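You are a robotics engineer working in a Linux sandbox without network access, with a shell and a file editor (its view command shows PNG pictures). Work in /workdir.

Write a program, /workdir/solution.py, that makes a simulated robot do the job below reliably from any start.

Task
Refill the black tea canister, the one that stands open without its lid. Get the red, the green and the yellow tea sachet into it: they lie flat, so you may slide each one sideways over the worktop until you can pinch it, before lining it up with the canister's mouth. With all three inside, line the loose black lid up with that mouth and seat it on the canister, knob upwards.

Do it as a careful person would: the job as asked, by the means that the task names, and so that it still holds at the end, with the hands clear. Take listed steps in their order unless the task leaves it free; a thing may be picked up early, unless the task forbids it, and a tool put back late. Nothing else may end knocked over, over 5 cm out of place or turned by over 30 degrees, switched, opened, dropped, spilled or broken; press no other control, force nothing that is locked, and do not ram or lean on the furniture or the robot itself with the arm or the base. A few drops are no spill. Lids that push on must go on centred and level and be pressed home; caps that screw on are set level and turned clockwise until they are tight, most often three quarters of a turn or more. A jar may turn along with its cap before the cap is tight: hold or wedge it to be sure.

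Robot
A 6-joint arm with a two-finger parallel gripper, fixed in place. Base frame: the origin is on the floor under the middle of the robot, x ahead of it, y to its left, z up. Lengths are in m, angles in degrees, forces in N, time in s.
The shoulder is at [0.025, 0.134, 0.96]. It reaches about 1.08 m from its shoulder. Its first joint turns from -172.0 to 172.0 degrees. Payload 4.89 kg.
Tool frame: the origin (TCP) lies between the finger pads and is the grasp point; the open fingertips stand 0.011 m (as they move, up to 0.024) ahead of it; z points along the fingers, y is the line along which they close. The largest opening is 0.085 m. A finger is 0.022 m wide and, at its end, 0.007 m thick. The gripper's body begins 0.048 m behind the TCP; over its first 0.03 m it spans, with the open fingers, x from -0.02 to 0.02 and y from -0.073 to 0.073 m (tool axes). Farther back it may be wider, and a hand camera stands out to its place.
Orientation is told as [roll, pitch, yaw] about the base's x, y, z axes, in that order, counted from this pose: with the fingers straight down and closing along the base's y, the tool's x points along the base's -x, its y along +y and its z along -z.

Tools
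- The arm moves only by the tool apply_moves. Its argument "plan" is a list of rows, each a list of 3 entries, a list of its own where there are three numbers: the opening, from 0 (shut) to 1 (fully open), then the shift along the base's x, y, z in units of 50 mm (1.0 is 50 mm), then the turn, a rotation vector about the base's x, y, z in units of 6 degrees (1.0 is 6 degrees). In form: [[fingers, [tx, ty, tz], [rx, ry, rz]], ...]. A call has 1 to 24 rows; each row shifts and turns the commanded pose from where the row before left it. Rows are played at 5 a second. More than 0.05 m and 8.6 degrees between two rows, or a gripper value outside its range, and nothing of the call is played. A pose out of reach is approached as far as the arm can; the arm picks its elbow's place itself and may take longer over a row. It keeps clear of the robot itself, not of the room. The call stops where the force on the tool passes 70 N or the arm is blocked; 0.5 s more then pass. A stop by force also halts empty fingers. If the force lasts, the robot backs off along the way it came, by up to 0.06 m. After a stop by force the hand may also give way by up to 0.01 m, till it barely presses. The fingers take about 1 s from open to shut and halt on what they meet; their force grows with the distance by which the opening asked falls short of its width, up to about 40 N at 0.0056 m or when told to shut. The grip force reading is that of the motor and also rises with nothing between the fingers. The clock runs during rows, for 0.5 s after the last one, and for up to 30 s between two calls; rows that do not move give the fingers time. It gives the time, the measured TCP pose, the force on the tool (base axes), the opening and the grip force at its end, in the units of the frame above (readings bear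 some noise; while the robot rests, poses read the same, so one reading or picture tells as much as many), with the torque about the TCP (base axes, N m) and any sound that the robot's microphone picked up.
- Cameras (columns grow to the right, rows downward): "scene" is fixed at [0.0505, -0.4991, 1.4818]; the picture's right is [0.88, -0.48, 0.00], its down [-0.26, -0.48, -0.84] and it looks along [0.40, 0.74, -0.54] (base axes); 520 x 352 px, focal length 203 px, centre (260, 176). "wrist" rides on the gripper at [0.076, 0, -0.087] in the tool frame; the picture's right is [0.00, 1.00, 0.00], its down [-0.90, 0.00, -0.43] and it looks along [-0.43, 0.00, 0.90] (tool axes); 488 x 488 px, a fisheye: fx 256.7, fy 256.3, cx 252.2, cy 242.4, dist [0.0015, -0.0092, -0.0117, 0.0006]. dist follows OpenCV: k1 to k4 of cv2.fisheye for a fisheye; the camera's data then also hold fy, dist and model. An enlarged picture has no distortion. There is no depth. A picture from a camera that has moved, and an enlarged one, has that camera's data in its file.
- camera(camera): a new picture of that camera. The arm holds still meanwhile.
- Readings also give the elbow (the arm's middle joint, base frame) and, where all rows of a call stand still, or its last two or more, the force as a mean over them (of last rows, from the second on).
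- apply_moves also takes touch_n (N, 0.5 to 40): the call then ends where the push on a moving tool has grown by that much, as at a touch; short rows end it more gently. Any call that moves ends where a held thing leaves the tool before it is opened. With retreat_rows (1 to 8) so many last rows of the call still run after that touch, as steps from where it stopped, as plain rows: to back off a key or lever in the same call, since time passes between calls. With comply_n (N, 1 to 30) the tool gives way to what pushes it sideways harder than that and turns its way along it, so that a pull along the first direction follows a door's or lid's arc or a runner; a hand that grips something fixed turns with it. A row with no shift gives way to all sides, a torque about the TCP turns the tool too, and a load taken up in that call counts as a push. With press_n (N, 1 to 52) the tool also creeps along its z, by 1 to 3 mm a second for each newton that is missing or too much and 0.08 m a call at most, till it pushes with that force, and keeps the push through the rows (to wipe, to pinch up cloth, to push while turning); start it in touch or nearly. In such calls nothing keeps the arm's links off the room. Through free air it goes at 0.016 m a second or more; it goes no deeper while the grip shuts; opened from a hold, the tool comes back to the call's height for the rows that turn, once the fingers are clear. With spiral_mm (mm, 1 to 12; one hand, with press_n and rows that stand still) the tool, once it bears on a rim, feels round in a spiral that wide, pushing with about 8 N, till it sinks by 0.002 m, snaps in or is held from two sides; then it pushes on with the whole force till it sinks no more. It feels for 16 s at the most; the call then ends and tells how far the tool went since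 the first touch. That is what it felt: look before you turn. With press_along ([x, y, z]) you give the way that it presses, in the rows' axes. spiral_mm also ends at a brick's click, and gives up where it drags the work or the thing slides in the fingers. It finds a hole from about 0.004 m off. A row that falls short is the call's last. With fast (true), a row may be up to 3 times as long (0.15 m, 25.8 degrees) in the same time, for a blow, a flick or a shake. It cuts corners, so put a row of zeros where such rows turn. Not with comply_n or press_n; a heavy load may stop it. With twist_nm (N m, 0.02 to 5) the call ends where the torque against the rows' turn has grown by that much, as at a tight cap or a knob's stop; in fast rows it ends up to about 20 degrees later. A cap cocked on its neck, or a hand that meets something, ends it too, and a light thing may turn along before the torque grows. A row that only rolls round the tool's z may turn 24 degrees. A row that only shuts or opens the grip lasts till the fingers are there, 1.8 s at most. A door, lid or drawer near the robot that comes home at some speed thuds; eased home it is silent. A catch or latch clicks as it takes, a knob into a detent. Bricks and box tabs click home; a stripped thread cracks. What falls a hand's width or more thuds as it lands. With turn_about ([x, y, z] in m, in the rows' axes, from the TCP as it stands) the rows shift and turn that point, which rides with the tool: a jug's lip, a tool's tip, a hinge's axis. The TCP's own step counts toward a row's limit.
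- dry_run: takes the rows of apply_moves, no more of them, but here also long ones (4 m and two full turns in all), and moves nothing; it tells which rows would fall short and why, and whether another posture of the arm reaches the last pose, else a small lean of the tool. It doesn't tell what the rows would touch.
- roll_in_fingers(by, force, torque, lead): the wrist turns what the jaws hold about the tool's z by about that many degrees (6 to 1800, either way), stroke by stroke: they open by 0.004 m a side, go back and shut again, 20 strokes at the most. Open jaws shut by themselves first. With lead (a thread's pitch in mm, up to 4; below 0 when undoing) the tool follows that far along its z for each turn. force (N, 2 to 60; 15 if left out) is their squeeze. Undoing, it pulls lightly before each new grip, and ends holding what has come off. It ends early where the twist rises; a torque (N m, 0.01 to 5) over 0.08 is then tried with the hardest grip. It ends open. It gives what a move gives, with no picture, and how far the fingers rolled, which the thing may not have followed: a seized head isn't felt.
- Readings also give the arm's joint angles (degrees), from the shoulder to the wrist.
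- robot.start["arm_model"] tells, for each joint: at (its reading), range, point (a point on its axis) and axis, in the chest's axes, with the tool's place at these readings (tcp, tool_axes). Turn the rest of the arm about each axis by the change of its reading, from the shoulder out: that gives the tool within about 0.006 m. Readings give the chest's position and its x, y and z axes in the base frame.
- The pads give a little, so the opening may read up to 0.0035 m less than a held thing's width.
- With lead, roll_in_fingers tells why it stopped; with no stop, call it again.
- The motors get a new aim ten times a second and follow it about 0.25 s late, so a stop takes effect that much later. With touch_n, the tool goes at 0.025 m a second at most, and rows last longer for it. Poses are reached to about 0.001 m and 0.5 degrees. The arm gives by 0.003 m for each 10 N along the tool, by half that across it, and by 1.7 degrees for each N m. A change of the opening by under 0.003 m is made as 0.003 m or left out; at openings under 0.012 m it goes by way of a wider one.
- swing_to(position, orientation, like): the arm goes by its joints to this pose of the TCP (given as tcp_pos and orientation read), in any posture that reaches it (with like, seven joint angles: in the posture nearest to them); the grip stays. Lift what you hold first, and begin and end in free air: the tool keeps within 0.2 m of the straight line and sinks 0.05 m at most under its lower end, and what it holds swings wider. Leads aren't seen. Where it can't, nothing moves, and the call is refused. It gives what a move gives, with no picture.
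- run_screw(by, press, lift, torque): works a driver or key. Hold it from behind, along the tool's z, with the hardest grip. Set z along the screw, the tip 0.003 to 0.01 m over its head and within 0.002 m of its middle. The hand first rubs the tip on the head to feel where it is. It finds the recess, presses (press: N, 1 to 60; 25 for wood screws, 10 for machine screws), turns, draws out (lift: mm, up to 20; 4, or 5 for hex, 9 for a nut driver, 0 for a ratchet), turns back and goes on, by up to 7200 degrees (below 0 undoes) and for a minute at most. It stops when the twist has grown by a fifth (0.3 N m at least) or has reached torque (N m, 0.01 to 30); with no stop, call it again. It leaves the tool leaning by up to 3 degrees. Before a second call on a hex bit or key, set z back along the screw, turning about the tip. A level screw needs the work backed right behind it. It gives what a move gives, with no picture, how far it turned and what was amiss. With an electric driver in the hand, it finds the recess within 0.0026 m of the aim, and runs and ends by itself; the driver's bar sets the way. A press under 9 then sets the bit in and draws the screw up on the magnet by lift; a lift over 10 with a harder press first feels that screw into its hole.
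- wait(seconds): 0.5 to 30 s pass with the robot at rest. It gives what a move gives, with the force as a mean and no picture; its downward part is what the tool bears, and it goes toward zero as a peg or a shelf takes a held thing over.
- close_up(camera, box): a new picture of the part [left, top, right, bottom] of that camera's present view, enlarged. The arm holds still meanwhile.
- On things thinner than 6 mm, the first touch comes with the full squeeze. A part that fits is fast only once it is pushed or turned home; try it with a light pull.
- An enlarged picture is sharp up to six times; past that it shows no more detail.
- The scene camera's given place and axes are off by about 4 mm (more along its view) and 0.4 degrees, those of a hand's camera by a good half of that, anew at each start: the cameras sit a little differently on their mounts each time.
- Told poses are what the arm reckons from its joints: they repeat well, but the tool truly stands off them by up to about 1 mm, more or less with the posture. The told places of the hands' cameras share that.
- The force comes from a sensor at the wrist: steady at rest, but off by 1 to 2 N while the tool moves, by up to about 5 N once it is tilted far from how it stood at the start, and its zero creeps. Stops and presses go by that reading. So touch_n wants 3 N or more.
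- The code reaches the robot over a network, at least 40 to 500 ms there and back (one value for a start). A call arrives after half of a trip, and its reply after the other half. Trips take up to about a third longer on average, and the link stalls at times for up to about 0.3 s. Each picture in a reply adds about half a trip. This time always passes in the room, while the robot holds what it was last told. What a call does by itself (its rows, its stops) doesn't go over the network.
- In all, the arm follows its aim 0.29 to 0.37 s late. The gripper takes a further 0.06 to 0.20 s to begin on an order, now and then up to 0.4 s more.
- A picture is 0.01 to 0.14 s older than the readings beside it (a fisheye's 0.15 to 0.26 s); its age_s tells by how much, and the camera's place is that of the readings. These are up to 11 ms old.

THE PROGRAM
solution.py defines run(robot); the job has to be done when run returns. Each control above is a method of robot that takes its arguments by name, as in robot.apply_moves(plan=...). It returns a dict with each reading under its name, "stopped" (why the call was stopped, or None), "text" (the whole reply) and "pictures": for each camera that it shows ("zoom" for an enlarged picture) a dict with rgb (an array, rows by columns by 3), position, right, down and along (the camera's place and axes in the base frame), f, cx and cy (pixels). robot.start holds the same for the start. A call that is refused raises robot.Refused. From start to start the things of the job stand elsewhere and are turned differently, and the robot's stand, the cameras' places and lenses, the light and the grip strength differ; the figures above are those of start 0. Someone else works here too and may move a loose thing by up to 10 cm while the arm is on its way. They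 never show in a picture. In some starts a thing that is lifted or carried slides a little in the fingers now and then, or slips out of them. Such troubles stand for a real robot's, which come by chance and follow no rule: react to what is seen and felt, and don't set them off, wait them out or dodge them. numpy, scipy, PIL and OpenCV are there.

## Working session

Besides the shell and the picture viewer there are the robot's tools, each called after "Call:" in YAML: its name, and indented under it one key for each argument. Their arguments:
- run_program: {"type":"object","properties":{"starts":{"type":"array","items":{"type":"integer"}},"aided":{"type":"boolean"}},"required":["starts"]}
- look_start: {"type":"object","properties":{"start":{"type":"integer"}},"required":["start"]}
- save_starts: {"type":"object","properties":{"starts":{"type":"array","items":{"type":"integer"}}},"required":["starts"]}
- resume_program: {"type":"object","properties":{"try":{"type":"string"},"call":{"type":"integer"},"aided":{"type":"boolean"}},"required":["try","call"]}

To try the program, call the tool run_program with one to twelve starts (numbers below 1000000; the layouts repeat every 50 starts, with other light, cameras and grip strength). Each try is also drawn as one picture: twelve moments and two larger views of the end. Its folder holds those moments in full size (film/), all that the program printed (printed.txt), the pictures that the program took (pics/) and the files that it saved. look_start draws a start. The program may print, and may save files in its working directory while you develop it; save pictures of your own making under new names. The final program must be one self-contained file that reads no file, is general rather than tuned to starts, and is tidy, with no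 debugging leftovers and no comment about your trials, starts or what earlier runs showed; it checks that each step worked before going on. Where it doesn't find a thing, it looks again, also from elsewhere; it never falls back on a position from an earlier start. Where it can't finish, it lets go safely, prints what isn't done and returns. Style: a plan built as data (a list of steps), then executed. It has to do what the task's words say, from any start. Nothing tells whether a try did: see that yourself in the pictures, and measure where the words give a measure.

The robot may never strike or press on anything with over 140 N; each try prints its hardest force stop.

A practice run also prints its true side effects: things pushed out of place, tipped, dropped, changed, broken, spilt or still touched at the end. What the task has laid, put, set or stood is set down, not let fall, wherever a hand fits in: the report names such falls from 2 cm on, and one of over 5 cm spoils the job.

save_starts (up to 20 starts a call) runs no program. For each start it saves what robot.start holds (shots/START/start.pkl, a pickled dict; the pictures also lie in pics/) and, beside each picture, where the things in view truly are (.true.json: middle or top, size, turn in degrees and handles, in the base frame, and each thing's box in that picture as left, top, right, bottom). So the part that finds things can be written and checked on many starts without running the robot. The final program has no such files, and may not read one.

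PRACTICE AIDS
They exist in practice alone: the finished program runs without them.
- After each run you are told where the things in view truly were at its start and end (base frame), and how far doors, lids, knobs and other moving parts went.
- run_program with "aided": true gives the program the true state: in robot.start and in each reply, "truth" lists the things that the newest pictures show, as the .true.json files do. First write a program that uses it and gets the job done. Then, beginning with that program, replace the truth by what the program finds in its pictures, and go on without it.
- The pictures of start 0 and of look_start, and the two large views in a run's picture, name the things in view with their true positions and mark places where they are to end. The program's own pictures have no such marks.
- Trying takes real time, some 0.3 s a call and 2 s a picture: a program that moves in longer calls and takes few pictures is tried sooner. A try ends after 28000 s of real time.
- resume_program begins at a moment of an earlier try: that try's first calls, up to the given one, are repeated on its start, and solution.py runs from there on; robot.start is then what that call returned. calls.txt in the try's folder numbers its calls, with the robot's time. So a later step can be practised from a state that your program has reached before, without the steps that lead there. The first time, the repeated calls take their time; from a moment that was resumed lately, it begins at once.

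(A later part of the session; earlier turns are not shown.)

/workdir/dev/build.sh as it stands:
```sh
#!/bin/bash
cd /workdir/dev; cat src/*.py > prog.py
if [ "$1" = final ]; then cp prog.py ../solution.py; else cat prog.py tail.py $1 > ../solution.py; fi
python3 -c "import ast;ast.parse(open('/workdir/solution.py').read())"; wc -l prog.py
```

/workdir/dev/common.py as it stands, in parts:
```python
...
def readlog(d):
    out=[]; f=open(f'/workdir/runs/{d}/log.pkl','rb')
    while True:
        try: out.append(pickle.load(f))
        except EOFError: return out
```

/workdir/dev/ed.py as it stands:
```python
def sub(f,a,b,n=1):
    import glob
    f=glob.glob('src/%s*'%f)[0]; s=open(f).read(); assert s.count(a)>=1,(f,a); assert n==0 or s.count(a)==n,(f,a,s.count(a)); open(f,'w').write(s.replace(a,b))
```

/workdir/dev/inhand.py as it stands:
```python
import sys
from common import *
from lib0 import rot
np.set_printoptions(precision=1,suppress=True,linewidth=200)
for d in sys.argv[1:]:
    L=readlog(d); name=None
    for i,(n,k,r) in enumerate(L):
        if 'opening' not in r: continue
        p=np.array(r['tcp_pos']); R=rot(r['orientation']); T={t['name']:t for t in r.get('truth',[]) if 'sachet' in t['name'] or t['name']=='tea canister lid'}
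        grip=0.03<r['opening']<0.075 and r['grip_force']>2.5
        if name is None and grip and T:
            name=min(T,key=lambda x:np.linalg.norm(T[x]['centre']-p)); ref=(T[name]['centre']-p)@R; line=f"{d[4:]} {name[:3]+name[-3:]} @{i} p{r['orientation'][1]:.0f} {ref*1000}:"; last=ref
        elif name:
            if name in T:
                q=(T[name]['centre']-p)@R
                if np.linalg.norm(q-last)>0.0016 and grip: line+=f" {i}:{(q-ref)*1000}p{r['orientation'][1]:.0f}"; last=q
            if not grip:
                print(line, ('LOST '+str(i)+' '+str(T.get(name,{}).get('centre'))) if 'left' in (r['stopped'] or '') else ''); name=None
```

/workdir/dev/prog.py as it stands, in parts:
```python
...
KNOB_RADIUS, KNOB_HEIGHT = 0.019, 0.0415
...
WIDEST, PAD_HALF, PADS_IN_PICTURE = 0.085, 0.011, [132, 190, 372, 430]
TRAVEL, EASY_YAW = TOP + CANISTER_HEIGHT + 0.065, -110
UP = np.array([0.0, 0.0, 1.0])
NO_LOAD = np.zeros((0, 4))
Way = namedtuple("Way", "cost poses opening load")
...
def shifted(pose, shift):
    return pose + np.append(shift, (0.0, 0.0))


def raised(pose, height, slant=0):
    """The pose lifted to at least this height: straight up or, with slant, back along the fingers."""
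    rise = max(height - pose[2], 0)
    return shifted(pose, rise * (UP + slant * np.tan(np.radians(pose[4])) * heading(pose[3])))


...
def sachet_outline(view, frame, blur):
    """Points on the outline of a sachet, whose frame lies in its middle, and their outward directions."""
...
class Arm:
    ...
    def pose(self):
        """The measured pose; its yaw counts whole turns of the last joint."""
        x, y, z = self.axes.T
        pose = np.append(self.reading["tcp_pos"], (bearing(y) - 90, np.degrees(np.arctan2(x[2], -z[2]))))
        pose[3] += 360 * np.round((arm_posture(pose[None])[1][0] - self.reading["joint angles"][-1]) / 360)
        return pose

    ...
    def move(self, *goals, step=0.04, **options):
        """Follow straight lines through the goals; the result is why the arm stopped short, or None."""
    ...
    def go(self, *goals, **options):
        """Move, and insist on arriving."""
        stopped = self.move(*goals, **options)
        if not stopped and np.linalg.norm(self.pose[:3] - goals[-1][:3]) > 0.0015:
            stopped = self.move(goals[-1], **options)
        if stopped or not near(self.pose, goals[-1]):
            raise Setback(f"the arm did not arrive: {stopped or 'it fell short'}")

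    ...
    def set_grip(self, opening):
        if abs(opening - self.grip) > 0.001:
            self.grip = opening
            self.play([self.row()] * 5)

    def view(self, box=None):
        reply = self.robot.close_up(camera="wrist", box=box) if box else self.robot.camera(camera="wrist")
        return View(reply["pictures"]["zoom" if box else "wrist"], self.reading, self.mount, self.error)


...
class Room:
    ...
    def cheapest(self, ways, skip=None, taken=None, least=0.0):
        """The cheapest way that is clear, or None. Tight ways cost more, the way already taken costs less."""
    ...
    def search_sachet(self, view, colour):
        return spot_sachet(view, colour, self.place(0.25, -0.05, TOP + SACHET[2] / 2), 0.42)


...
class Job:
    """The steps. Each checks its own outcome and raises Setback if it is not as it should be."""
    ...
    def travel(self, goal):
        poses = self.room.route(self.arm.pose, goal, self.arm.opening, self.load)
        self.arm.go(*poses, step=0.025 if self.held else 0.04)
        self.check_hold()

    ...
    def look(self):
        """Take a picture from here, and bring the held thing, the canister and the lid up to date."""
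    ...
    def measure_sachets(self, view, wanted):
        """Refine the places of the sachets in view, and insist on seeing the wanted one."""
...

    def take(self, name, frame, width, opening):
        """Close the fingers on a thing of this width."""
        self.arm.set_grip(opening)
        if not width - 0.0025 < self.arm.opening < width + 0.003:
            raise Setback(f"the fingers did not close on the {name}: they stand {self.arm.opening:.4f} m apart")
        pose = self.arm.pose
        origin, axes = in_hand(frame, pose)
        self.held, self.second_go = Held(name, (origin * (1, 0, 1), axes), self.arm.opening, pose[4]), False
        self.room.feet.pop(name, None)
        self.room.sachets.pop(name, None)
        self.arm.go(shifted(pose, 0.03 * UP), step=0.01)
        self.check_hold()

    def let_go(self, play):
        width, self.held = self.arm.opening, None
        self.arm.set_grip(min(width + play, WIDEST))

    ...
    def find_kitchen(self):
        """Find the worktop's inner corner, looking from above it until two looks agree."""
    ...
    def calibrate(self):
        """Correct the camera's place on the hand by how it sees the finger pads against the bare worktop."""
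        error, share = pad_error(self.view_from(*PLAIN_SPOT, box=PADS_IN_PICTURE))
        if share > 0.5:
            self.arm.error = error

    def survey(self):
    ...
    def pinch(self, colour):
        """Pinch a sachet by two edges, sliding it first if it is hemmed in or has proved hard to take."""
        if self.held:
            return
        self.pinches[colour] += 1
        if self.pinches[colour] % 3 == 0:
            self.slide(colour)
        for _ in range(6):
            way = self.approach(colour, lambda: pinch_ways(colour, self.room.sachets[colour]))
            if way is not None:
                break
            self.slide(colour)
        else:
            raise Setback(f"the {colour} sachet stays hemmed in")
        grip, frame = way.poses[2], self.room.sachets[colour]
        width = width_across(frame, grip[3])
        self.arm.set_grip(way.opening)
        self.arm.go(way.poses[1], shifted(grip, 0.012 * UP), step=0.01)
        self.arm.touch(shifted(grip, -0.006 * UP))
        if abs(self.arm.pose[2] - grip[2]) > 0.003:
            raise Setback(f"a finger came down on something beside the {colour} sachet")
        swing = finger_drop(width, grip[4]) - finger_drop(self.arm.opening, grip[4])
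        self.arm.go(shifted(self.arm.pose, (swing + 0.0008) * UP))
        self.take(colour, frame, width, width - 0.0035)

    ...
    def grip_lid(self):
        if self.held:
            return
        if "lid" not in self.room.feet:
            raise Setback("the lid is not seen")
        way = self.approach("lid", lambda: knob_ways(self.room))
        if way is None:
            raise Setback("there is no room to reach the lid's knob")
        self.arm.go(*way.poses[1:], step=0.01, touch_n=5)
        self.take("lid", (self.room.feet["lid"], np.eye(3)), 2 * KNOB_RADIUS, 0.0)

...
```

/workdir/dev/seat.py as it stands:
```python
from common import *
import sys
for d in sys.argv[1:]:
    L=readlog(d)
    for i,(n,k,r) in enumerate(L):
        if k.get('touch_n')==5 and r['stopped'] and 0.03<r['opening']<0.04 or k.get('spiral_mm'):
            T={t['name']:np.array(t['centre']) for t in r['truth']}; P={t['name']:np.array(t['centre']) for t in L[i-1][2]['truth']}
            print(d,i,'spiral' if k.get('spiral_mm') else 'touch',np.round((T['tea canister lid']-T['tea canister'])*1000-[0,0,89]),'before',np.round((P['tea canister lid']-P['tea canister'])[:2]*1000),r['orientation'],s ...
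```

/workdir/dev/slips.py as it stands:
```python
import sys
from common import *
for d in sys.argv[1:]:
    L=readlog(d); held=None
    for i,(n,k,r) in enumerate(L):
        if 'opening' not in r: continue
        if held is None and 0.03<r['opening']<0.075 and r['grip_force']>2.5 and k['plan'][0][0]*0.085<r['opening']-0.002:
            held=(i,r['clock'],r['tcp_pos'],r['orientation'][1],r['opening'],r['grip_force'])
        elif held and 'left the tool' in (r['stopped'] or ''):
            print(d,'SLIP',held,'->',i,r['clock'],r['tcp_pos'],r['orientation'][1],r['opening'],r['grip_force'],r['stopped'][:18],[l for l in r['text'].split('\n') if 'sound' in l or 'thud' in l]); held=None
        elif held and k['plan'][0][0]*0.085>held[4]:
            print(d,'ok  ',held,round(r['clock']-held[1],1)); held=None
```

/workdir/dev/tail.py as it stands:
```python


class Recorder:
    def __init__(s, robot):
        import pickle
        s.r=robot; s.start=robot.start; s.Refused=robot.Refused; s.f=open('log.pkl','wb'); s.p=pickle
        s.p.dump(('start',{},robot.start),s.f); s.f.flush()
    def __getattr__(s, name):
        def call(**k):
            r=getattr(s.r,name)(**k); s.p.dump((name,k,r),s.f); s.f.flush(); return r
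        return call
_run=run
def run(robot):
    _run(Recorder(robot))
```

View /workdir/dev/a.png

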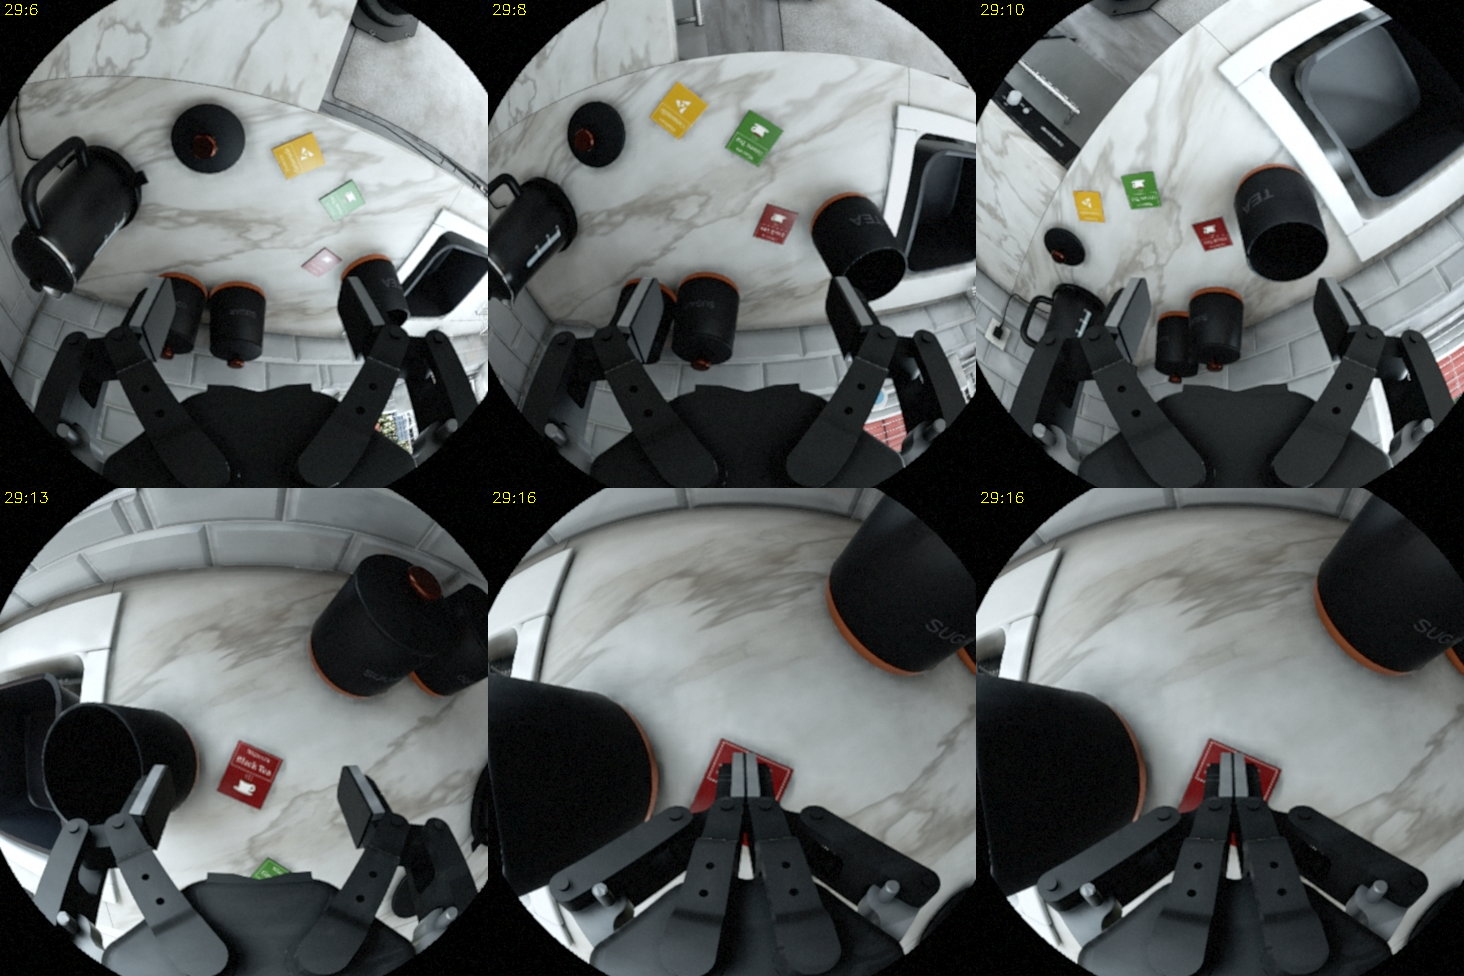

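```bash
cd /workdir/dev; python3 inhand.py 014_start{13,31,2,6,17,22,33,29} 013_start{1,18,27,13,31} 2>&1 | cut -c1-250; python3 seat.py 014_start{13,31,2,6,17,22,33}
```

```text
start13 blahet @18 p-12 [ 4.6  0.9 14.1]: 19:[-0.2 -1.3  1. ]p-12 LOST 20 [0.666, 0.537, 0.912]
start13 blahet @37 p-12 [ 5.2 -0.2 14. ]: LOST 39 [0.636, 0.499, 0.912]
start13 blahet @67 p-12 [ 5.   0.5 16.5]: 
start13 grehet @85 p0 [-0.3 -0.2 16.2]: LOST 87 [0.585, 0.387, 0.912]
start13 grehet @106 p0 [ 8.1 -0.2 16.2]: 
start13 camhet @125 p12 [-16.3   0.1  11.6]: 
start13 tealid @143 p30 [-8.6 -0.1 23.4]: 
start31 blahet @19 p0 [ 0.2 -1.6 17.8]: LOST 21 [0.54, 0.4, 0.912]
start31 blahet @41 p0 [ 0.1 -0.9 16.7]: LOST 45 [0.746, 0.618, 0.95]
start31 grehet @74 p-12 [-3.1  0.5 19.3]: 76:[-1.1 -1.1  0.7]p36 
start31 camhet @97 p12 [-4.  -0.5 17.6]: 99:[-1.2  0.1  5. ]p40 
start31 tealid @113 p40 [-10.3  -0.8  21.2]: 
start2 blahet @19 p0 [ 9.5  0.4 14.9]: 
start2 grehet @39 p-0 [-1.1 -0.1 15.2]: LOST 41 [0.616, 0.432, 0.912]
start2 grehet @59 p-0 [-2.7  0.3 14.8]: 62:[ 1.8 -0.8  0.6]p30 
start2 camhet @78 p24 [-9.8  0.2 14.8]: LOST 80 [0.798, 0.385, 0.912]
start2 camhet @100 p12 [-5.5  0.5 15.8]: LOST 101 [0.797, 0.385, 0.912]
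start2 camhet @131 p12 [-5.8 -0.3 15.7]: LOST 133 [0.714, 0.492, 0.912]
start2 camhet @152 p-12 [-5.9 -0.3 18.3]: 154:[1.7 0.  2.8]p7 
start2 tealid @169 p30 [-8.8 -0.4 22.9]: 
start6 blahet @19 p-0 [-0.2 -0.6 17.8]: LOST 21 [0.585, 0.388, 0.912]
start6 blahet @39 p0 [ 0.9  0.1 18. ]: LOST 43 [0.665, 0.339, 0.916]
start6 blahet @72 p0 [-8.7 -0.2 14.3]: 
start6 grehet @94 p0 [ 0.  -0.2 17.8]: LOST 96 [0.746, 0.27, 0.915]
start6 grehet @114 p0 [11.1 -0.9 16. ]: LOST 116 [0.757, 0.256, 0.912]
start6 grehet @146 p-0 [ 0.8 -0.2 18.1]: 150:[-1.6  0.5  0.7]p30 
start6 camhet @164 p0 [ 0.8 -0.2 17.5]: 168:[-1.5  0.3  0.3]p30 
start6 tealid @180 p30 [-9.5  0.3 22.9]: 182:[-2.4  0.   5.8]p30 
start17 blahet @19 p0 [ 1.2 -0.4 16.5]: 22:[-1.5  1.   0.9]p20 
start17 grehet @38 p0 [-0.3 -1.  16.6]: 42:[-0.   1.8  0.8]p20 
start17 camhet @57 p24 [-10.4   0.5  17.3]: LOST 59 [0.783, 0.425, 0.912]
start17 camhet @79 p12 [-5.7  0.8 18.2]: 81:[-0.9 -0.3  2.5]p20 LOST 83 [0.713, 0.624, 0.926]
start17 tealid @109 p20 [-7.1 -0.2 23.7]: 
start22 blahet @19 p-0 [-0.3 -0.1 16.3]: 
start22 grehet @37 p0 [-0.3 -0.2 13.9]: 
start22 camhet @55 p-0 [ 0.3  0.2 16.2]: LOST 57 [0.639, 0.179, 0.912]
start22 camhet @75 p0 [ 0.1  0.7 16.5]: LOST 76 [0.638, 0.181, 0.912]
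start22 camhet @105 p-0 [ 0.5 -0.1 17. ]: LOST 107 [0.588, 0.347, 0.912]
start22 camhet @126 p-12 [ 5.7  0.3 17.3]: LOST 128 [0.59, 0.352, 0.912]
start22 camhet @146 p-12 [ 5.2  0.1 17.2]: 
start22 tealid @163 p10 [-2.8  0.3 22.9]: 
start33 blahet @23 p-0 [-1.4  0.1 16. ]: 
start33 grehet @41 p0 [-0.6  0.2 16.2]: 
start33 camhet @60 p-24 [ 7.8 -0.3 17.3]: 
start33 tealid @77 p30 [-9.1  0.3 23.4]: 
start29 grehet @111 p-12 [ 5.3 -0.2 17.1]: 
start29 camhet @131 p-0 [-0.5  0.4 16.6]: 
start1 blahet @33 p0 [ 0.1  0.3 16.1]: 
start1 grehet @53 p-0 [ 0.9 -0.4 16.3]: 
start1 camhet @71 p12 [-5.6 -0.1 14.7]: 
start1 tealid @87 p20 [-6.1 -0.2 23.7]: 94:[ 1.6 -0.7  0.4]p20 
start18 blahet @20 p-12 [-5.7  0.4 19.1]: 
start18 grehet @38 p0 [-0.8  0.6 15.7]: 42:[-0.1 -0.9  2.6]p10 
start18 camhet @56 p24 [-9.6 -0.5 16.1]: LOST 60 [0.512, 0.417, 0.926]
start18 tealid @85 p10 [-3.8  0.4 23.2]: 
start27 blahet @23 p-0 [ 0.8 -0.4 16.8]: 25:[-1.5  0.6 -0.2]p26 
start27 grehet @44 p-35 [12.6 -1.  14.6]: LOST 46 [0.521, 0.413, 0.912]
start27 grehet @65 p0 [ 0.8  0.3 16.5]: 68:[-1.7 -0.   0.1]p30 
start27 camhet @84 p0 [ 0.3 -0.9 16.4]: LOST 86 [0.658, 0.429, 0.912]
start27 camhet @104 p-0 [ 0.3 -0.6 17.3]: 
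start27 tealid @120 p30 [-9.4 -0.7 22.7]: 121:[-10.3  -0.   17.7]p30 133:[-8.4  1.6 18. ]p30 141:[-8.7  0.6 19.5]p30 142:[-10.4   0.4  17.9]p30 
start13 blahet @18 p-12 [ 4.8  0.3 14.1]: LOST 20 [0.68, 0.557, 0.912]
start13 blahet @37 p-12 [ 6.   0.5 14. ]: 
start13 grehet @55 p-0 [-1.2 -0.  16.2]: 
start13 camhet @74 p12 [-16.   -0.1  11.8]: 
start31 blahet @19 p-0 [ 0.5 -0.6 16.3]: LOST 21 [0.7, 0.516, 0.916]
start31 blahet @78 p0 [ 3.1  0.4 10.8]: 80:[-2.6 -1.6  6.1]p30 
start31 grehet @99 p-0 [ 1.6  0.2 16.2]: 103:[-1.  -1.3  1.4]p40 
start31 camhet @117 p-0 [ 1.9 -0.7 17.9]: 
014_start13 150 touch [ 1.  0. -0.] before [1. 0.] [-0.2, 30.2, -75.2] 
014_start31 120 touch [ 1.  1. -0.] before [1. 1.] [0.4, 40.4, -104.6] 
014_start2 176 touch [ 1.  0. -0.] before [0. 0.] [0.3, 30.2, -119.5] 
014_start6 187 touch [2. 1. 6.] before [1. 0.] [0.0, 29.7, -134.9] 
014_start6 188 spiral [-1.  0. -1.] before [2. 1.] [-0.9, 29.4, -134.8] 
014_start17 116 touch [ 0.  1. -0.] before [1. 1.] [0.1, 20.0, -120.0] 
014_start22 170 touch [ 0.  1. -0.] before [0. 1.] [0.0, 10.2, -104.7] 
014_start33 84 touch [ 0.  0. -0.] before [0. 0.] [-0.1, 30.2, -104.9] 
```

```bash
cd /workdir/dev; python3 - <<'EOF'
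from ed import sub
sub('60','''            if share > (0.45 if colour == wanted else 0.8):
''','''            in_view = max(view.clear(sachet_outline(view, known, 0)[0]).mean(), 0.4)
            if share > (0.45 * in_view if colour == wanted else 0.8):
''')
sub('60','''        self.arm.go(shifted(self.arm.pose, 0.06 * UP))
        self.measure_sachets(self.look(), colour)
''','''        origin, axes = self.room.sachets[colour]
        self.room.sachets[colour] = origin + (self.arm.pose - start)[:3] * (1, 1, 0), axes
        self.rise()
        self.measure_sachets(self.look(), colour)
''')
sub('60','''    def view_from(''','''    def rise(self):
        """Go up to the travel height by the clearer way, and open the empty hand."""
        clear = shifted(self.arm.pose, 0.03 * UP * (self.arm.pose[2] < TRAVEL))
        self.arm.go(clear, step=0.01)
        ways = [Way(slant / 20, [clear, raised(clear, TRAVEL, slant)], self.arm.opening, NO_LOAD) for slant in (0, 1)]
        self.arm.go(self.room.cheapest(ways, least=-1).poses[1])
        self.arm.set_grip(WIDEST)

    def view_from(''')
sub('60','''        self.arm.go(shifted(self.arm.pose, 0.03 * UP * (self.arm.pose[2] < TRAVEL)), step=0.01)

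    def recover''','''        self.rise()

    def recover''')
sub('60','''            self.travel(raised(self.arm.pose, TRAVEL))
            self.arm.set_grip(WIDEST)
''','')
sub('70','ATTEMPTS = 6','ATTEMPTS = 10')
EOF
cat > exp2.py <<'EOF'

def _run(robot):
    job=Job(robot); job.find_kitchen(); job.calibrate(); job.survey(); take=job.take
    for n,sq in enumerate((0.0035,0.02,0.0025)*3):
        job.take=lambda name,frame,width,opening: take(name,frame,width,width-sq)
        job.pinches['green']=0; t0=None
        try:
            job.pinch('green'); t0=job.arm.reading['clock']; p=job.arm.pose; g=job.arm.reading['grip_force']
            while job.arm.reading['clock']-t0<40:
                job.arm.go(shifted(p,0.12*UP),p,step=0.025)
            print(n,sq,g,'held 40 s'); job.arm.move(shifted(p,-0.035*UP),step=0.005,touch_n=4); job.let_go(0.01)
        except Setback as e:
            print(n,sq,job.arm.reading['clock']-(t0 or 0),str(e)[:70]); job.held=None
        job.rise()
        v=job.look(); f,s=job.room.search_sachet(v,'green')
        if s>0.6: job.room.sachets['green']=f
        else: job.survey()
EOF
./build.sh exp2.py
```

```text
1199 prog.py
```

Call:
run_program:
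  starts: [33,32,22]
  aided: true

```text
start 33: the program ran to its end; ended at 701 s after 264 calls; force stops 0; side effects: none; picture: runs/015_start33/film.png
truly, at the start (base frame, m): black tea sachet middle [0.587, 0.403, 0.912], turned 17.0 degrees; tea canister middle [0.739, 0.592, 0.982], turned 65.0 degrees; green tea sachet middle [0.647, 0.306, 0.912], turned 136.0 degrees; camomile sachet middle [0.867, 0.439, 0.912], turned -98.0 degrees; tea canister lid middle [0.812, 0.241, 0.934], turned 10.0 degrees
truly, at the end (base frame, m): black tea sachet middle [0.587, 0.403, 0.912], turned 17.0 degrees; tea canister middle [0.739, 0.592, 0.982], turned 65.0 degrees; green tea sachet middle [0.647, 0.309, 0.912], turned 135.0 degrees; camomile sachet middle [0.867, 0.439, 0.912], turned -98.0 degrees; tea canister lid middle [0.812, 0.241, 0.934], turned 10.0 degrees; kettle switch middle [0.973, 0.148, 0.948], turned to 0.0 degrees (shut 0.0, open 14.0); sugar canister lid middle [1.025, 0.531, 1.071], turned -45.0 degrees
truly, parts that move: dishwasher program dial turns from 0 (shut) to 240 (open) degrees: -0 at the start, -0 to -0 on the way, -0 at the end; kettle lid turns from 0 (shut) to 82 (open) degrees: -0 at the start, -0 to -0 on the way, -0 at the end; kettle switch turns from 0 (shut) to 14 (open) degrees: 0 at the start, 0 to 0 on the way, 0 at the end; dishwasher power button slides from 0 (shut) to 2 (open) mm: -0 at the start, -0 to -0 on the way, -0 at the end
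0 0.0035 19.4 held 40 s
1 0.02 40.8 held 40 s
2 0.0025 19.0 held 40 s
3 0.0035 19.9 held 40 s
4 0.02 40.2 held 40 s
5 0.0025 18.8 held 40 s
6 0.0035 19.2 held 40 s
7 0.02 40.8 held 40 s
8 0.0025 18.6 held 40 s

start 32: the program ran to its end; ended at 758 s after 254 calls; force stops 0; side effects: none; picture: runs/015_start32/film.png
truly, at the start (base frame, m): black tea sachet middle [0.487, 0.378, 0.912], turned -129.0 degrees; tea canister middle [0.616, 0.451, 0.982], turned -162.0 degrees; green tea sachet middle [0.667, 0.252, 0.912], turned -61.0 degrees; camomile sachet middle [0.914, 0.366, 0.912], turned -56.0 degrees; tea canister lid middle [0.937, 0.208, 0.934], turned -4.0 degrees
truly, at the end (base frame, m): black tea sachet middle [0.487, 0.378, 0.912], turned -129.0 degrees; tea canister middle [0.616, 0.451, 0.982], turned -162.0 degrees; green tea sachet middle [0.663, 0.255, 0.912], turned -59.0 degrees; camomile sachet middle [0.914, 0.366, 0.912], turned -56.0 degrees; tea canister lid middle [0.937, 0.208, 0.934], turned -4.0 degrees; kettle switch middle [0.973, 0.077, 0.948], turned to 0.0 degrees (shut 0.0, open 14.0); sugar canister lid middle [1.025, 0.46, 1.071], turned -45.0 degrees; sugar canister middle [1.025, 0.46, 0.982], turned -45.0 degrees
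truly, parts that move: dishwasher program dial turns from 0 (shut) to 240 (open) degrees: -0 at the start, -0 to -0 on the way, -0 at the end; kettle lid turns from 0 (shut) to 82 (open) degrees: -0 at the start, -0 to -0 on the way, -0 at the end; kettle switch turns from 0 (shut) to 14 (open) degrees: 0 at the start, 0 to 0 on the way, 0 at the end
0 0.0035 17.8 held 40 s
1 0.02 30.2 held 40 s
2 0.0025 16.9 held 40 s
3 0.0035 17.7 held 40 s
4 0.02 30.1 held 40 s
5 0.0025 16.9 held 40 s
6 0.0035 17.9 held 40 s
7 0.02 30.2 held 40 s
8 0.0025 17.0 held 40 s

start 22: the program ran to its end; ended at 610 s after 230 calls; force stops 0; side effects: none; picture: runs/015_start22/film.png
truly, at the start (base frame, m): black tea sachet middle [0.525, 0.318, 0.912], turned -102.0 degrees; tea canister middle [0.629, 0.476, 0.982], turned 153.0 degrees; green tea sachet middle [0.443, 0.4, 0.912], turned -46.0 degrees; camomile sachet middle [0.637, 0.177, 0.912], turned 40.0 degrees; tea canister lid middle [0.762, 0.103, 0.934], turned -41.0 degrees
truly, at the end (base frame, m): black tea sachet middle [0.525, 0.318, 0.912], turned -102.0 degrees; tea canister middle [0.629, 0.476, 0.982], turned 153.0 degrees; green tea sachet middle [0.492, 0.433, 0.912], turned -48.0 degrees; camomile sachet middle [0.637, 0.177, 0.912], turned 40.0 degrees; tea canister lid middle [0.762, 0.103, 0.934], turned -41.0 degrees; washing-up bowl middle [0.404, 0.757, 0.843], turned -43.0 degrees
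truly, parts that move: dishwasher program dial turns from 0 (shut) to 240 (open) degrees: -0 at the start, -0 to -0 on the way, -0 at the end; kettle lid turns from 0 (shut) to 82 (open) degrees: -0 at the start, -0 to -0 on the way, -0 at the end; kettle switch turns from 0 (shut) to 14 (open) degrees: 0 at the start, 0 to 0 on the way, 0 at the end; right sink cupboard door turns from 0 (shut) to 95 (open) degrees: 0 at the start, 0 to 0 on the way, 0 at the end
0 0.0035 12.699999999999996 the arm did not arrive: stopped in row 10: the held thing left the too
1 0.02 36.4 held 40 s
2 0.0025 12.899999999999977 the arm did not arrive: stopped in row 13: the held thing left the too
3 0.0035 9.599999999999994 the arm did not arrive: stopped in row 12: the held thing left the too
4 0.02 35.8 held 40 s
5 0.0025 21.2 held 40 s
6 0.0035 17.2 held 40 s
7 0.02 35.7 held 40 s
8 0.0025 20.7 held 40 s
```

```bash
cd /workdir/dev; python3 slips.py 015_start{33,22} | cut -c1-170; python3 inhand.py 015_start22 | cut -c1-200; python3 - <<'EOF'
from common import *
L=readlog('015_start33')
print({tuple(t['size']) for n,k,r in L for t in r.get('truth',[]) if t['name']=='green tea sachet'})
print([t for t in L[-1][2]['truth'] if t['name']=='green tea sachet'])
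from ed import sub
sub('60','''    def take(self, name, frame, width, opening):
        """Close the fingers on a thing of this width."""
        self.arm.set_grip(opening)''','''    def take(self, name, frame, width):
        """Grip a thing of this width firmly, and lift it."""
        self.arm.set_grip(0.0)''')
sub('60','width, width - 0.0035)','width)')
sub('60','2 * KNOB_RADIUS, 0.0)','2 * KNOB_RADIUS)')
EOF
./build.sh
```

```text
015_start33 ok   (19, 50.6, [0.6476, 0.3072, 0.9288], 0.0, 0.0619, 18.6) 46.3
015_start33 ok   (47, 124.7, [0.6484, 0.3074, 0.9292], 0.0, 0.0619, 40.5) 49.6
015_start33 ok   (76, 202.3, [0.6489, 0.3076, 0.9287], 0.0, 0.0619, 19.0) 46.4
015_start33 ok   (104, 275.8, [0.6484, 0.3076, 0.9285], 0.0, 0.0619, 19.0) 46.5
015_start33 ok   (132, 349.7, [0.6479, 0.3077, 0.9292], 0.0, 0.0619, 40.8) 46.4
015_start33 ok   (160, 423.6, [0.6473, 0.3082, 0.9288], 0.1, 0.0619, 18.4) 46.6
015_start33 ok   (188, 497.4, [0.6469, 0.3093, 0.9291], 0.1, 0.0619, 19.3) 49.4
015_start33 ok   (217, 574.6, [0.6472, 0.3092, 0.929], 0.0, 0.0619, 40.8) 46.4
015_start33 ok   (245, 648.4, [0.6475, 0.3093, 0.929], 0.0, 0.0619, 18.2) 46.2
015_start22 SLIP (18, 46.3, [0.4429, 0.4003, 0.9268], 0.1, 0.0722, 20.8) -> 23 60.9 [0.4428, 0.4008, 0.9933] 0.3 0.0692 0.0 stopped in row 10: []
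015_start22 ok   (36, 90.5, [0.4306, 0.388, 0.9295], 0.2, 0.0622, 35.8) 46.8
015_start22 SLIP (64, 164.8, [0.4295, 0.3873, 0.9298], -0.2, 0.0622, 16.9) -> 69 179.7 [0.4293, 0.3878, 0.9592] 0.3 0.0592 0.1 stopped in row 13: []
015_start22 SLIP (87, 226.0, [0.4861, 0.4241, 0.929], -12.1, 0.0722, 20.7) -> 91 238.2 [0.4869, 0.4233, 0.9598] -12.0 0.0692 0.1 stopped in row 12: []
015_start22 ok   (103, 264.7, [0.4862, 0.4368, 0.9285], -12.1, 0.0722, 35.7) 46.7
015_start22 ok   (130, 337.4, [0.4869, 0.4369, 0.9289], -11.9, 0.0722, 21.4) 46.5
015_start22 ok   (157, 410.4, [0.4866, 0.437, 0.9282], -11.8, 0.0722, 17.2) 46.7
015_start22 ok   (184, 483.6, [0.4861, 0.4381, 0.9285], -12.2, 0.0722, 36.0) 46.6
015_start22 ok   (211, 556.9, [0.4871, 0.4384, 0.9288], -12.1, 0.0722, 21.0) 46.8
start22 grehet @18 p0 [-0.3 -0.2 13.8]: LOST 23 [0.43, 0.388, 0.912]
start22 grehet @36 p0 [ 0.4  0.3 17.5]: 
start22 grehet @64 p-0 [-0.8  0.2 16.8]: LOST 69 [0.434, 0.384, 0.912]
start22 grehet @87 p-12 [ 6.1 -0.1 15.1]: LOST 91 [0.491, 0.431, 0.912]
start22 grehet @103 p-12 [-4.1 -0.6 16.7]: 
start22 grehet @130 p-12 [-3.6  0.3 17. ]: 136:[ 1.1 -0.3  2.7]p-12 139:[ 1.4 -0.4  5. ]p-12 144:[ 1.2 -0.6  3.1]p-12 
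start22 grehet @157 p-12 [-3.4 -0.2 16.2]: 164:[0.3 0.4 3.2]p-12 169:[1.1 0.2 4.8]p-12 171:[0.4 0.5 2.9]p-12 
start22 grehet @184 p-12 [-3.6  0.2 16.6]: 
start22 grehet @211 p-12 [-3.8  0.  17. ]: 218:[0.1 0.  1.9]p-12 
{(0.062, 0.072, 0.005)}
[{'name': 'green tea sachet', 'centre': [0.647, 0.309, 0.912], 'size': [0.062, 0.072, 0.005], 'yaw': 135.0, 'tilt': 0, 'foot_top_z': [0.91, 0.915]}]
1199 prog.py
```

Call:
run_program:
  starts: [29,2,6,13,22,17]
  aided: true

```text
start 29: the program ran to its end; ended at 763 s after 211 calls; force stops 0; side effects: none; picture: runs/016_start29/film.png
truly, at the start (base frame, m): black tea sachet middle [0.831, 0.48, 0.912], turned -69.0 degrees; tea canister middle [0.744, 0.584, 0.982], turned -44.0 degrees; green tea sachet middle [0.739, 0.347, 0.912], turned -82.0 degrees; camomile sachet middle [0.775, 0.229, 0.912], turned -93.0 degrees; tea canister lid middle [0.885, 0.13, 0.934], turned -106.0 degrees
truly, at the end (base frame, m): black tea sachet middle [0.831, 0.48, 0.912], turned -69.0 degrees; tea canister middle [0.744, 0.584, 0.982], turned -44.0 degrees; tea canister lid middle [0.885, 0.13, 0.934], turned -106.0 degrees; sugar canister lid middle [1.06, 0.495, 1.071], turned -45.0 degrees; sugar canister middle [1.06, 0.495, 0.982], turned -45.0 degrees; kettle switch middle [1.008, 0.113, 0.948], turned to 0.0 degrees (shut 0.0, open 14.0)
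truly, parts that move: dishwasher program dial turns from 0 (shut) to 240 (open) degrees: -0 at the start, -0 to -0 on the way, -0 at the end; kettle lid turns from 0 (shut) to 82 (open) degrees: -0 at the start, -0 to -0 on the way, -0 at the end; kettle switch turns from 0 (shut) to 14 (open) degrees: 0 at the start, 0 to 0 on the way, 0 at the end; dishwasher power button slides from 0 (shut) to 2 (open) mm: -0 at the start, -0 to -0 on the way, -0 at the end
Done: the worktop is surveyed.
Setback: the red sachet is no longer where it was.
Setback: the red sachet is no longer where it was.
Setback: the red sachet is no longer where it was.
Setback: the red sachet is no longer where it was.
Setback: the red sachet is no longer where it was.
Setback: the red sachet is no longer where it was.
Setback: the red sachet is no longer where it was.
Setback: the red sachet is no longer where it was.
Setback: the red sachet is no longer where it was.
Setback: the red sachet is no longer where it was.
NOT DONE: the red sachet is in the canister.
Done: the green sachet is in the canister.
Done: the yellow sachet is in the canister.
NOT DONE: the lid is seated.
Done: the hand is clear.

start 2: the program ran to its end; ended at 265 s after 98 calls; force stops 0; side effects: none; picture: runs/016_start2/film.png
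truly, at the start (base frame, m): black tea sachet middle [0.55, 0.488, 0.912], turned -87.0 degrees; tea canister middle [0.752, 0.599, 0.982], turned -175.0 degrees; green tea sachet middle [0.649, 0.402, 0.912], turned 114.0 degrees; camomile sachet middle [0.862, 0.406, 0.912], turned -37.0 degrees; tea canister lid middle [0.774, 0.28, 0.934], turned 43.0 degrees
truly, at the end (base frame, m): tea canister middle [0.752, 0.598, 0.982], turned -175.0 degrees; tea canister lid middle [0.753, 0.598, 1.071], turned 43.0 degrees; sugar canister lid middle [1.025, 0.531, 1.071], turned -45.0 degrees; sugar canister middle [1.025, 0.531, 0.982], turned -45.0 degrees; kettle switch middle [0.973, 0.148, 0.948], turned to 0.0 degrees (shut 0.0, open 14.0); coffee canister lid middle [1.138, 0.432, 1.071], turned -45.0 degrees; kettle lid middle [1.078, 0.116, 1.125], turned to -0.0 degrees (shut 0.0, open 82.0)
truly, parts that move: dishwasher program dial turns from 0 (shut) to 240 (open) degrees: -0 at the start, -0 to -0 on the way, -0 at the end; kettle switch turns from 0 (shut) to 14 (open) degrees: 0 at the start, 0 to 0 on the way, 0 at the end; kettle lid turns from 0 (shut) to 82 (open) degrees: -0 at the start, -0 to -0 on the way, -0 at the end; dishwasher power button slides from 0 (shut) to 2 (open) mm: -0 at the start, -0 to -0 on the way, -0 at the end
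Done: the worktop is surveyed.
Done: the red sachet is in the canister.
Done: the green sachet is in the canister.
Done: the yellow sachet is in the canister.
Done: the lid is seated.
Done: the hand is clear.

start 6: the program ran to its end; ended at 286 s after 112 calls; force stops 0; side effects: none; picture: runs/016_start6/film.png
truly, at the start (base frame, m): black tea sachet middle [0.558, 0.337, 0.912], turned -63.0 degrees; tea canister middle [0.783, 0.502, 0.982], turned 51.0 degrees; green tea sachet middle [0.757, 0.223, 0.912], turned -144.0 degrees; camomile sachet middle [0.695, 0.386, 0.912], turned 27.0 degrees; tea canister lid middle [0.94, 0.185, 0.934], turned -56.0 degrees
truly, at the end (base frame, m): tea canister middle [0.784, 0.503, 0.982], turned 38.0 degrees; tea canister lid middle [0.785, 0.503, 1.071], turned -54.0 degrees; sugar canister lid middle [1.025, 0.46, 1.071], turned -45.0 degrees; sugar canister middle [1.025, 0.46, 0.982], turned -45.0 degrees; coffee canister lid middle [1.138, 0.361, 1.071], turned -45.0 degrees; kettle switch middle [0.973, 0.077, 0.948], turned to 0.0 degrees (shut 0.0, open 14.0); kettle lid middle [1.078, 0.046, 1.125], turned to -0.0 degrees (shut 0.0, open 82.0)
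truly, parts that move: dishwasher program dial turns from 0 (shut) to 240 (open) degrees: -0 at the start, -0 to -0 on the way, -0 at the end; kettle switch turns from 0 (shut) to 14 (open) degrees: 0 at the start, 0 to 0 on the way, 0 at the end; kettle lid turns from 0 (shut) to 82 (open) degrees: -0 at the start, -0 to -0 on the way, -0 at the end; dishwasher power button slides from 0 (shut) to 2 (open) mm: -0 at the start, -0 to -0 on the way, -0 at the end; right sink cupboard door turns from 0 (shut) to 95 (open) degrees: 0 at the start, 0 to 0 on the way, 0 at the end
Done: the worktop is surveyed.
Done: the red sachet is in the canister.
Done: the green sachet is in the canister.
Done: the yellow sachet is in the canister.
Setback: the lid sits on the rim.
Done: the lid is seated.
Done: the hand is clear.

start 13: the program ran to its end; ended at 243 s after 97 calls; force stops 0; side effects: none; picture: runs/016_start13/film.png
truly, at the start (base frame, m): black tea sachet middle [0.687, 0.556, 0.912], turned -156.0 degrees; tea canister middle [0.725, 0.386, 0.982], turned -63.0 degrees; green tea sachet middle [0.528, 0.42, 0.912], turned 146.0 degrees; camomile sachet middle [0.826, 0.291, 0.912], turned -45.0 degrees; tea canister lid middle [0.941, 0.362, 0.934], turned -53.0 degrees
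truly, at the end (base frame, m): tea canister middle [0.725, 0.386, 0.982], turned -63.0 degrees; tea canister lid middle [0.726, 0.386, 1.071], turned 6.0 degrees; sugar canister lid middle [1.025, 0.531, 1.071], turned -45.0 degrees; sugar canister middle [1.025, 0.531, 0.982], turned -45.0 degrees; kettle switch middle [0.973, 0.148, 0.948], turned to 0.0 degrees (shut 0.0, open 14.0); kettle lid middle [1.078, 0.116, 1.125], turned to -0.0 degrees (shut 0.0, open 82.0); coffee canister lid middle [1.138, 0.432, 1.071], turned -45.0 degrees
truly, parts that move: dishwasher program dial turns from 0 (shut) to 240 (open) degrees: -0 at the start, -0 to -0 on the way, -0 at the end; kettle lid turns from 0 (shut) to 82 (open) degrees: -0 at the start, -0 to -0 on the way, -0 at the end; kettle switch turns from 0 (shut) to 14 (open) degrees: 0 at the start, 0 to 0 on the way, 0 at the end; right sink cupboard door turns from 0 (shut) to 95 (open) degrees: 0 at the start, 0 to 0 on the way, 0 at the end
Done: the worktop is surveyed.
Done: the red sachet is in the canister.
Done: the green sachet is in the canister.
Done: the yellow sachet is in the canister.
Done: the lid is seated.
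Done: the hand is clear.

start 22: the program ran to its end; ended at 226 s after 97 calls; force stops 0; side effects: none; picture: runs/016_start22/film.png
truly, at the start (base frame, m): black tea sachet middle [0.525, 0.318, 0.912], turned -102.0 degrees; tea canister middle [0.629, 0.476, 0.982], turned 153.0 degrees; green tea sachet middle [0.443, 0.4, 0.912], turned -46.0 degrees; camomile sachet middle [0.637, 0.177, 0.912], turned 40.0 degrees; tea canister lid middle [0.762, 0.103, 0.934], turned -41.0 degrees
truly, at the end (base frame, m): tea canister middle [0.629, 0.475, 0.982], turned 152.0 degrees; tea canister lid middle [0.628, 0.473, 1.071], turned -42.0 degrees; sugar canister lid middle [0.955, 0.46, 1.071], turned -45.0 degrees; sugar canister middle [0.955, 0.46, 0.982], turned -45.0 degrees; coffee canister lid middle [1.068, 0.361, 1.071], turned -45.0 degrees; kettle switch middle [0.902, 0.077, 0.948], turned to 0.0 degrees (shut 0.0, open 14.0); kettle lid middle [1.008, 0.045, 1.125], turned to -0.0 degrees (shut 0.0, open 82.0)
truly, parts that move: dishwasher program dial turns from 0 (shut) to 240 (open) degrees: -0 at the start, -0 to -0 on the way, -0 at the end; kettle lid turns from 0 (shut) to 82 (open) degrees: -0 at the start, -0 to -0 on the way, -0 at the end; kettle switch turns from 0 (shut) to 14 (open) degrees: 0 at the start, 0 to 0 on the way, 0 at the end; dishwasher power button slides from 0 (shut) to 2 (open) mm: -0 at the start, -0 to -0 on the way, -0 at the end; right sink cupboard door turns from 0 (shut) to 95 (open) degrees: 0 at the start, 0 to 0 on the way, 0 at the end
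Done: the worktop is surveyed.
Done: the red sachet is in the canister.
Done: the green sachet is in the canister.
Done: the yellow sachet is in the canister.
Done: the lid is seated.
Done: the hand is clear.

start 17: the program ran to its end; ended at 308 s after 118 calls; force stops 0; side effects: none; picture: runs/016_start17/film.png
truly, at the start (base frame, m): black tea sachet middle [0.534, 0.494, 0.912], turned -48.0 degrees; tea canister middle [0.707, 0.618, 0.982], turned -162.0 degrees; green tea sachet middle [0.702, 0.305, 0.912], turned 48.0 degrees; camomile sachet middle [0.824, 0.482, 0.912], turned 137.0 degrees; tea canister lid middle [0.66, 0.421, 0.934], turned 51.0 degrees
truly, at the end (base frame, m): tea canister middle [0.705, 0.616, 0.982], turned -175.0 degrees; tea canister lid middle [0.703, 0.616, 1.071], turned 51.0 degrees; sugar canister lid middle [0.99, 0.566, 1.071], turned -45.0 degrees; sugar canister middle [0.99, 0.566, 0.982], turned -45.0 degrees; kettle switch middle [0.938, 0.184, 0.948], turned to 0.0 degrees (shut 0.0, open 14.0); coffee canister lid middle [1.103, 0.467, 1.071], turned -45.0 degrees; kettle lid middle [1.043, 0.152, 1.125], turned to -0.0 degrees (shut 0.0, open 82.0)
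truly, parts that move: dishwasher program dial turns from 0 (shut) to 240 (open) degrees: -0 at the start, -0 to -0 on the way, -0 at the end; kettle switch turns from 0 (shut) to 14 (open) degrees: 0 at the start, 0 to 0 on the way, 0 at the end; kettle lid turns from 0 (shut) to 82 (open) degrees: -0 at the start, -0 to -0 on the way, -0 at the end; right sink cupboard door turns from 0 (shut) to 95 (open) degrees: 0 at the start, 0 to 0 on the way, 0 at the end; dishwasher power button slides from 0 (shut) to 2 (open) mm: -0 at the start, -0 to -0 on the way, -0 at the end
Done: the worktop is surveyed.
Done: the red sachet is in the canister.
Setback: the arm did not arrive: stopped in row 8: the held thing left the tool; the commanded pose is now the measured one.
Done: the green sachet is in the canister.
Done: the yellow sachet is in the canister.
Done: the lid is seated.
Done: the hand is clear.
```

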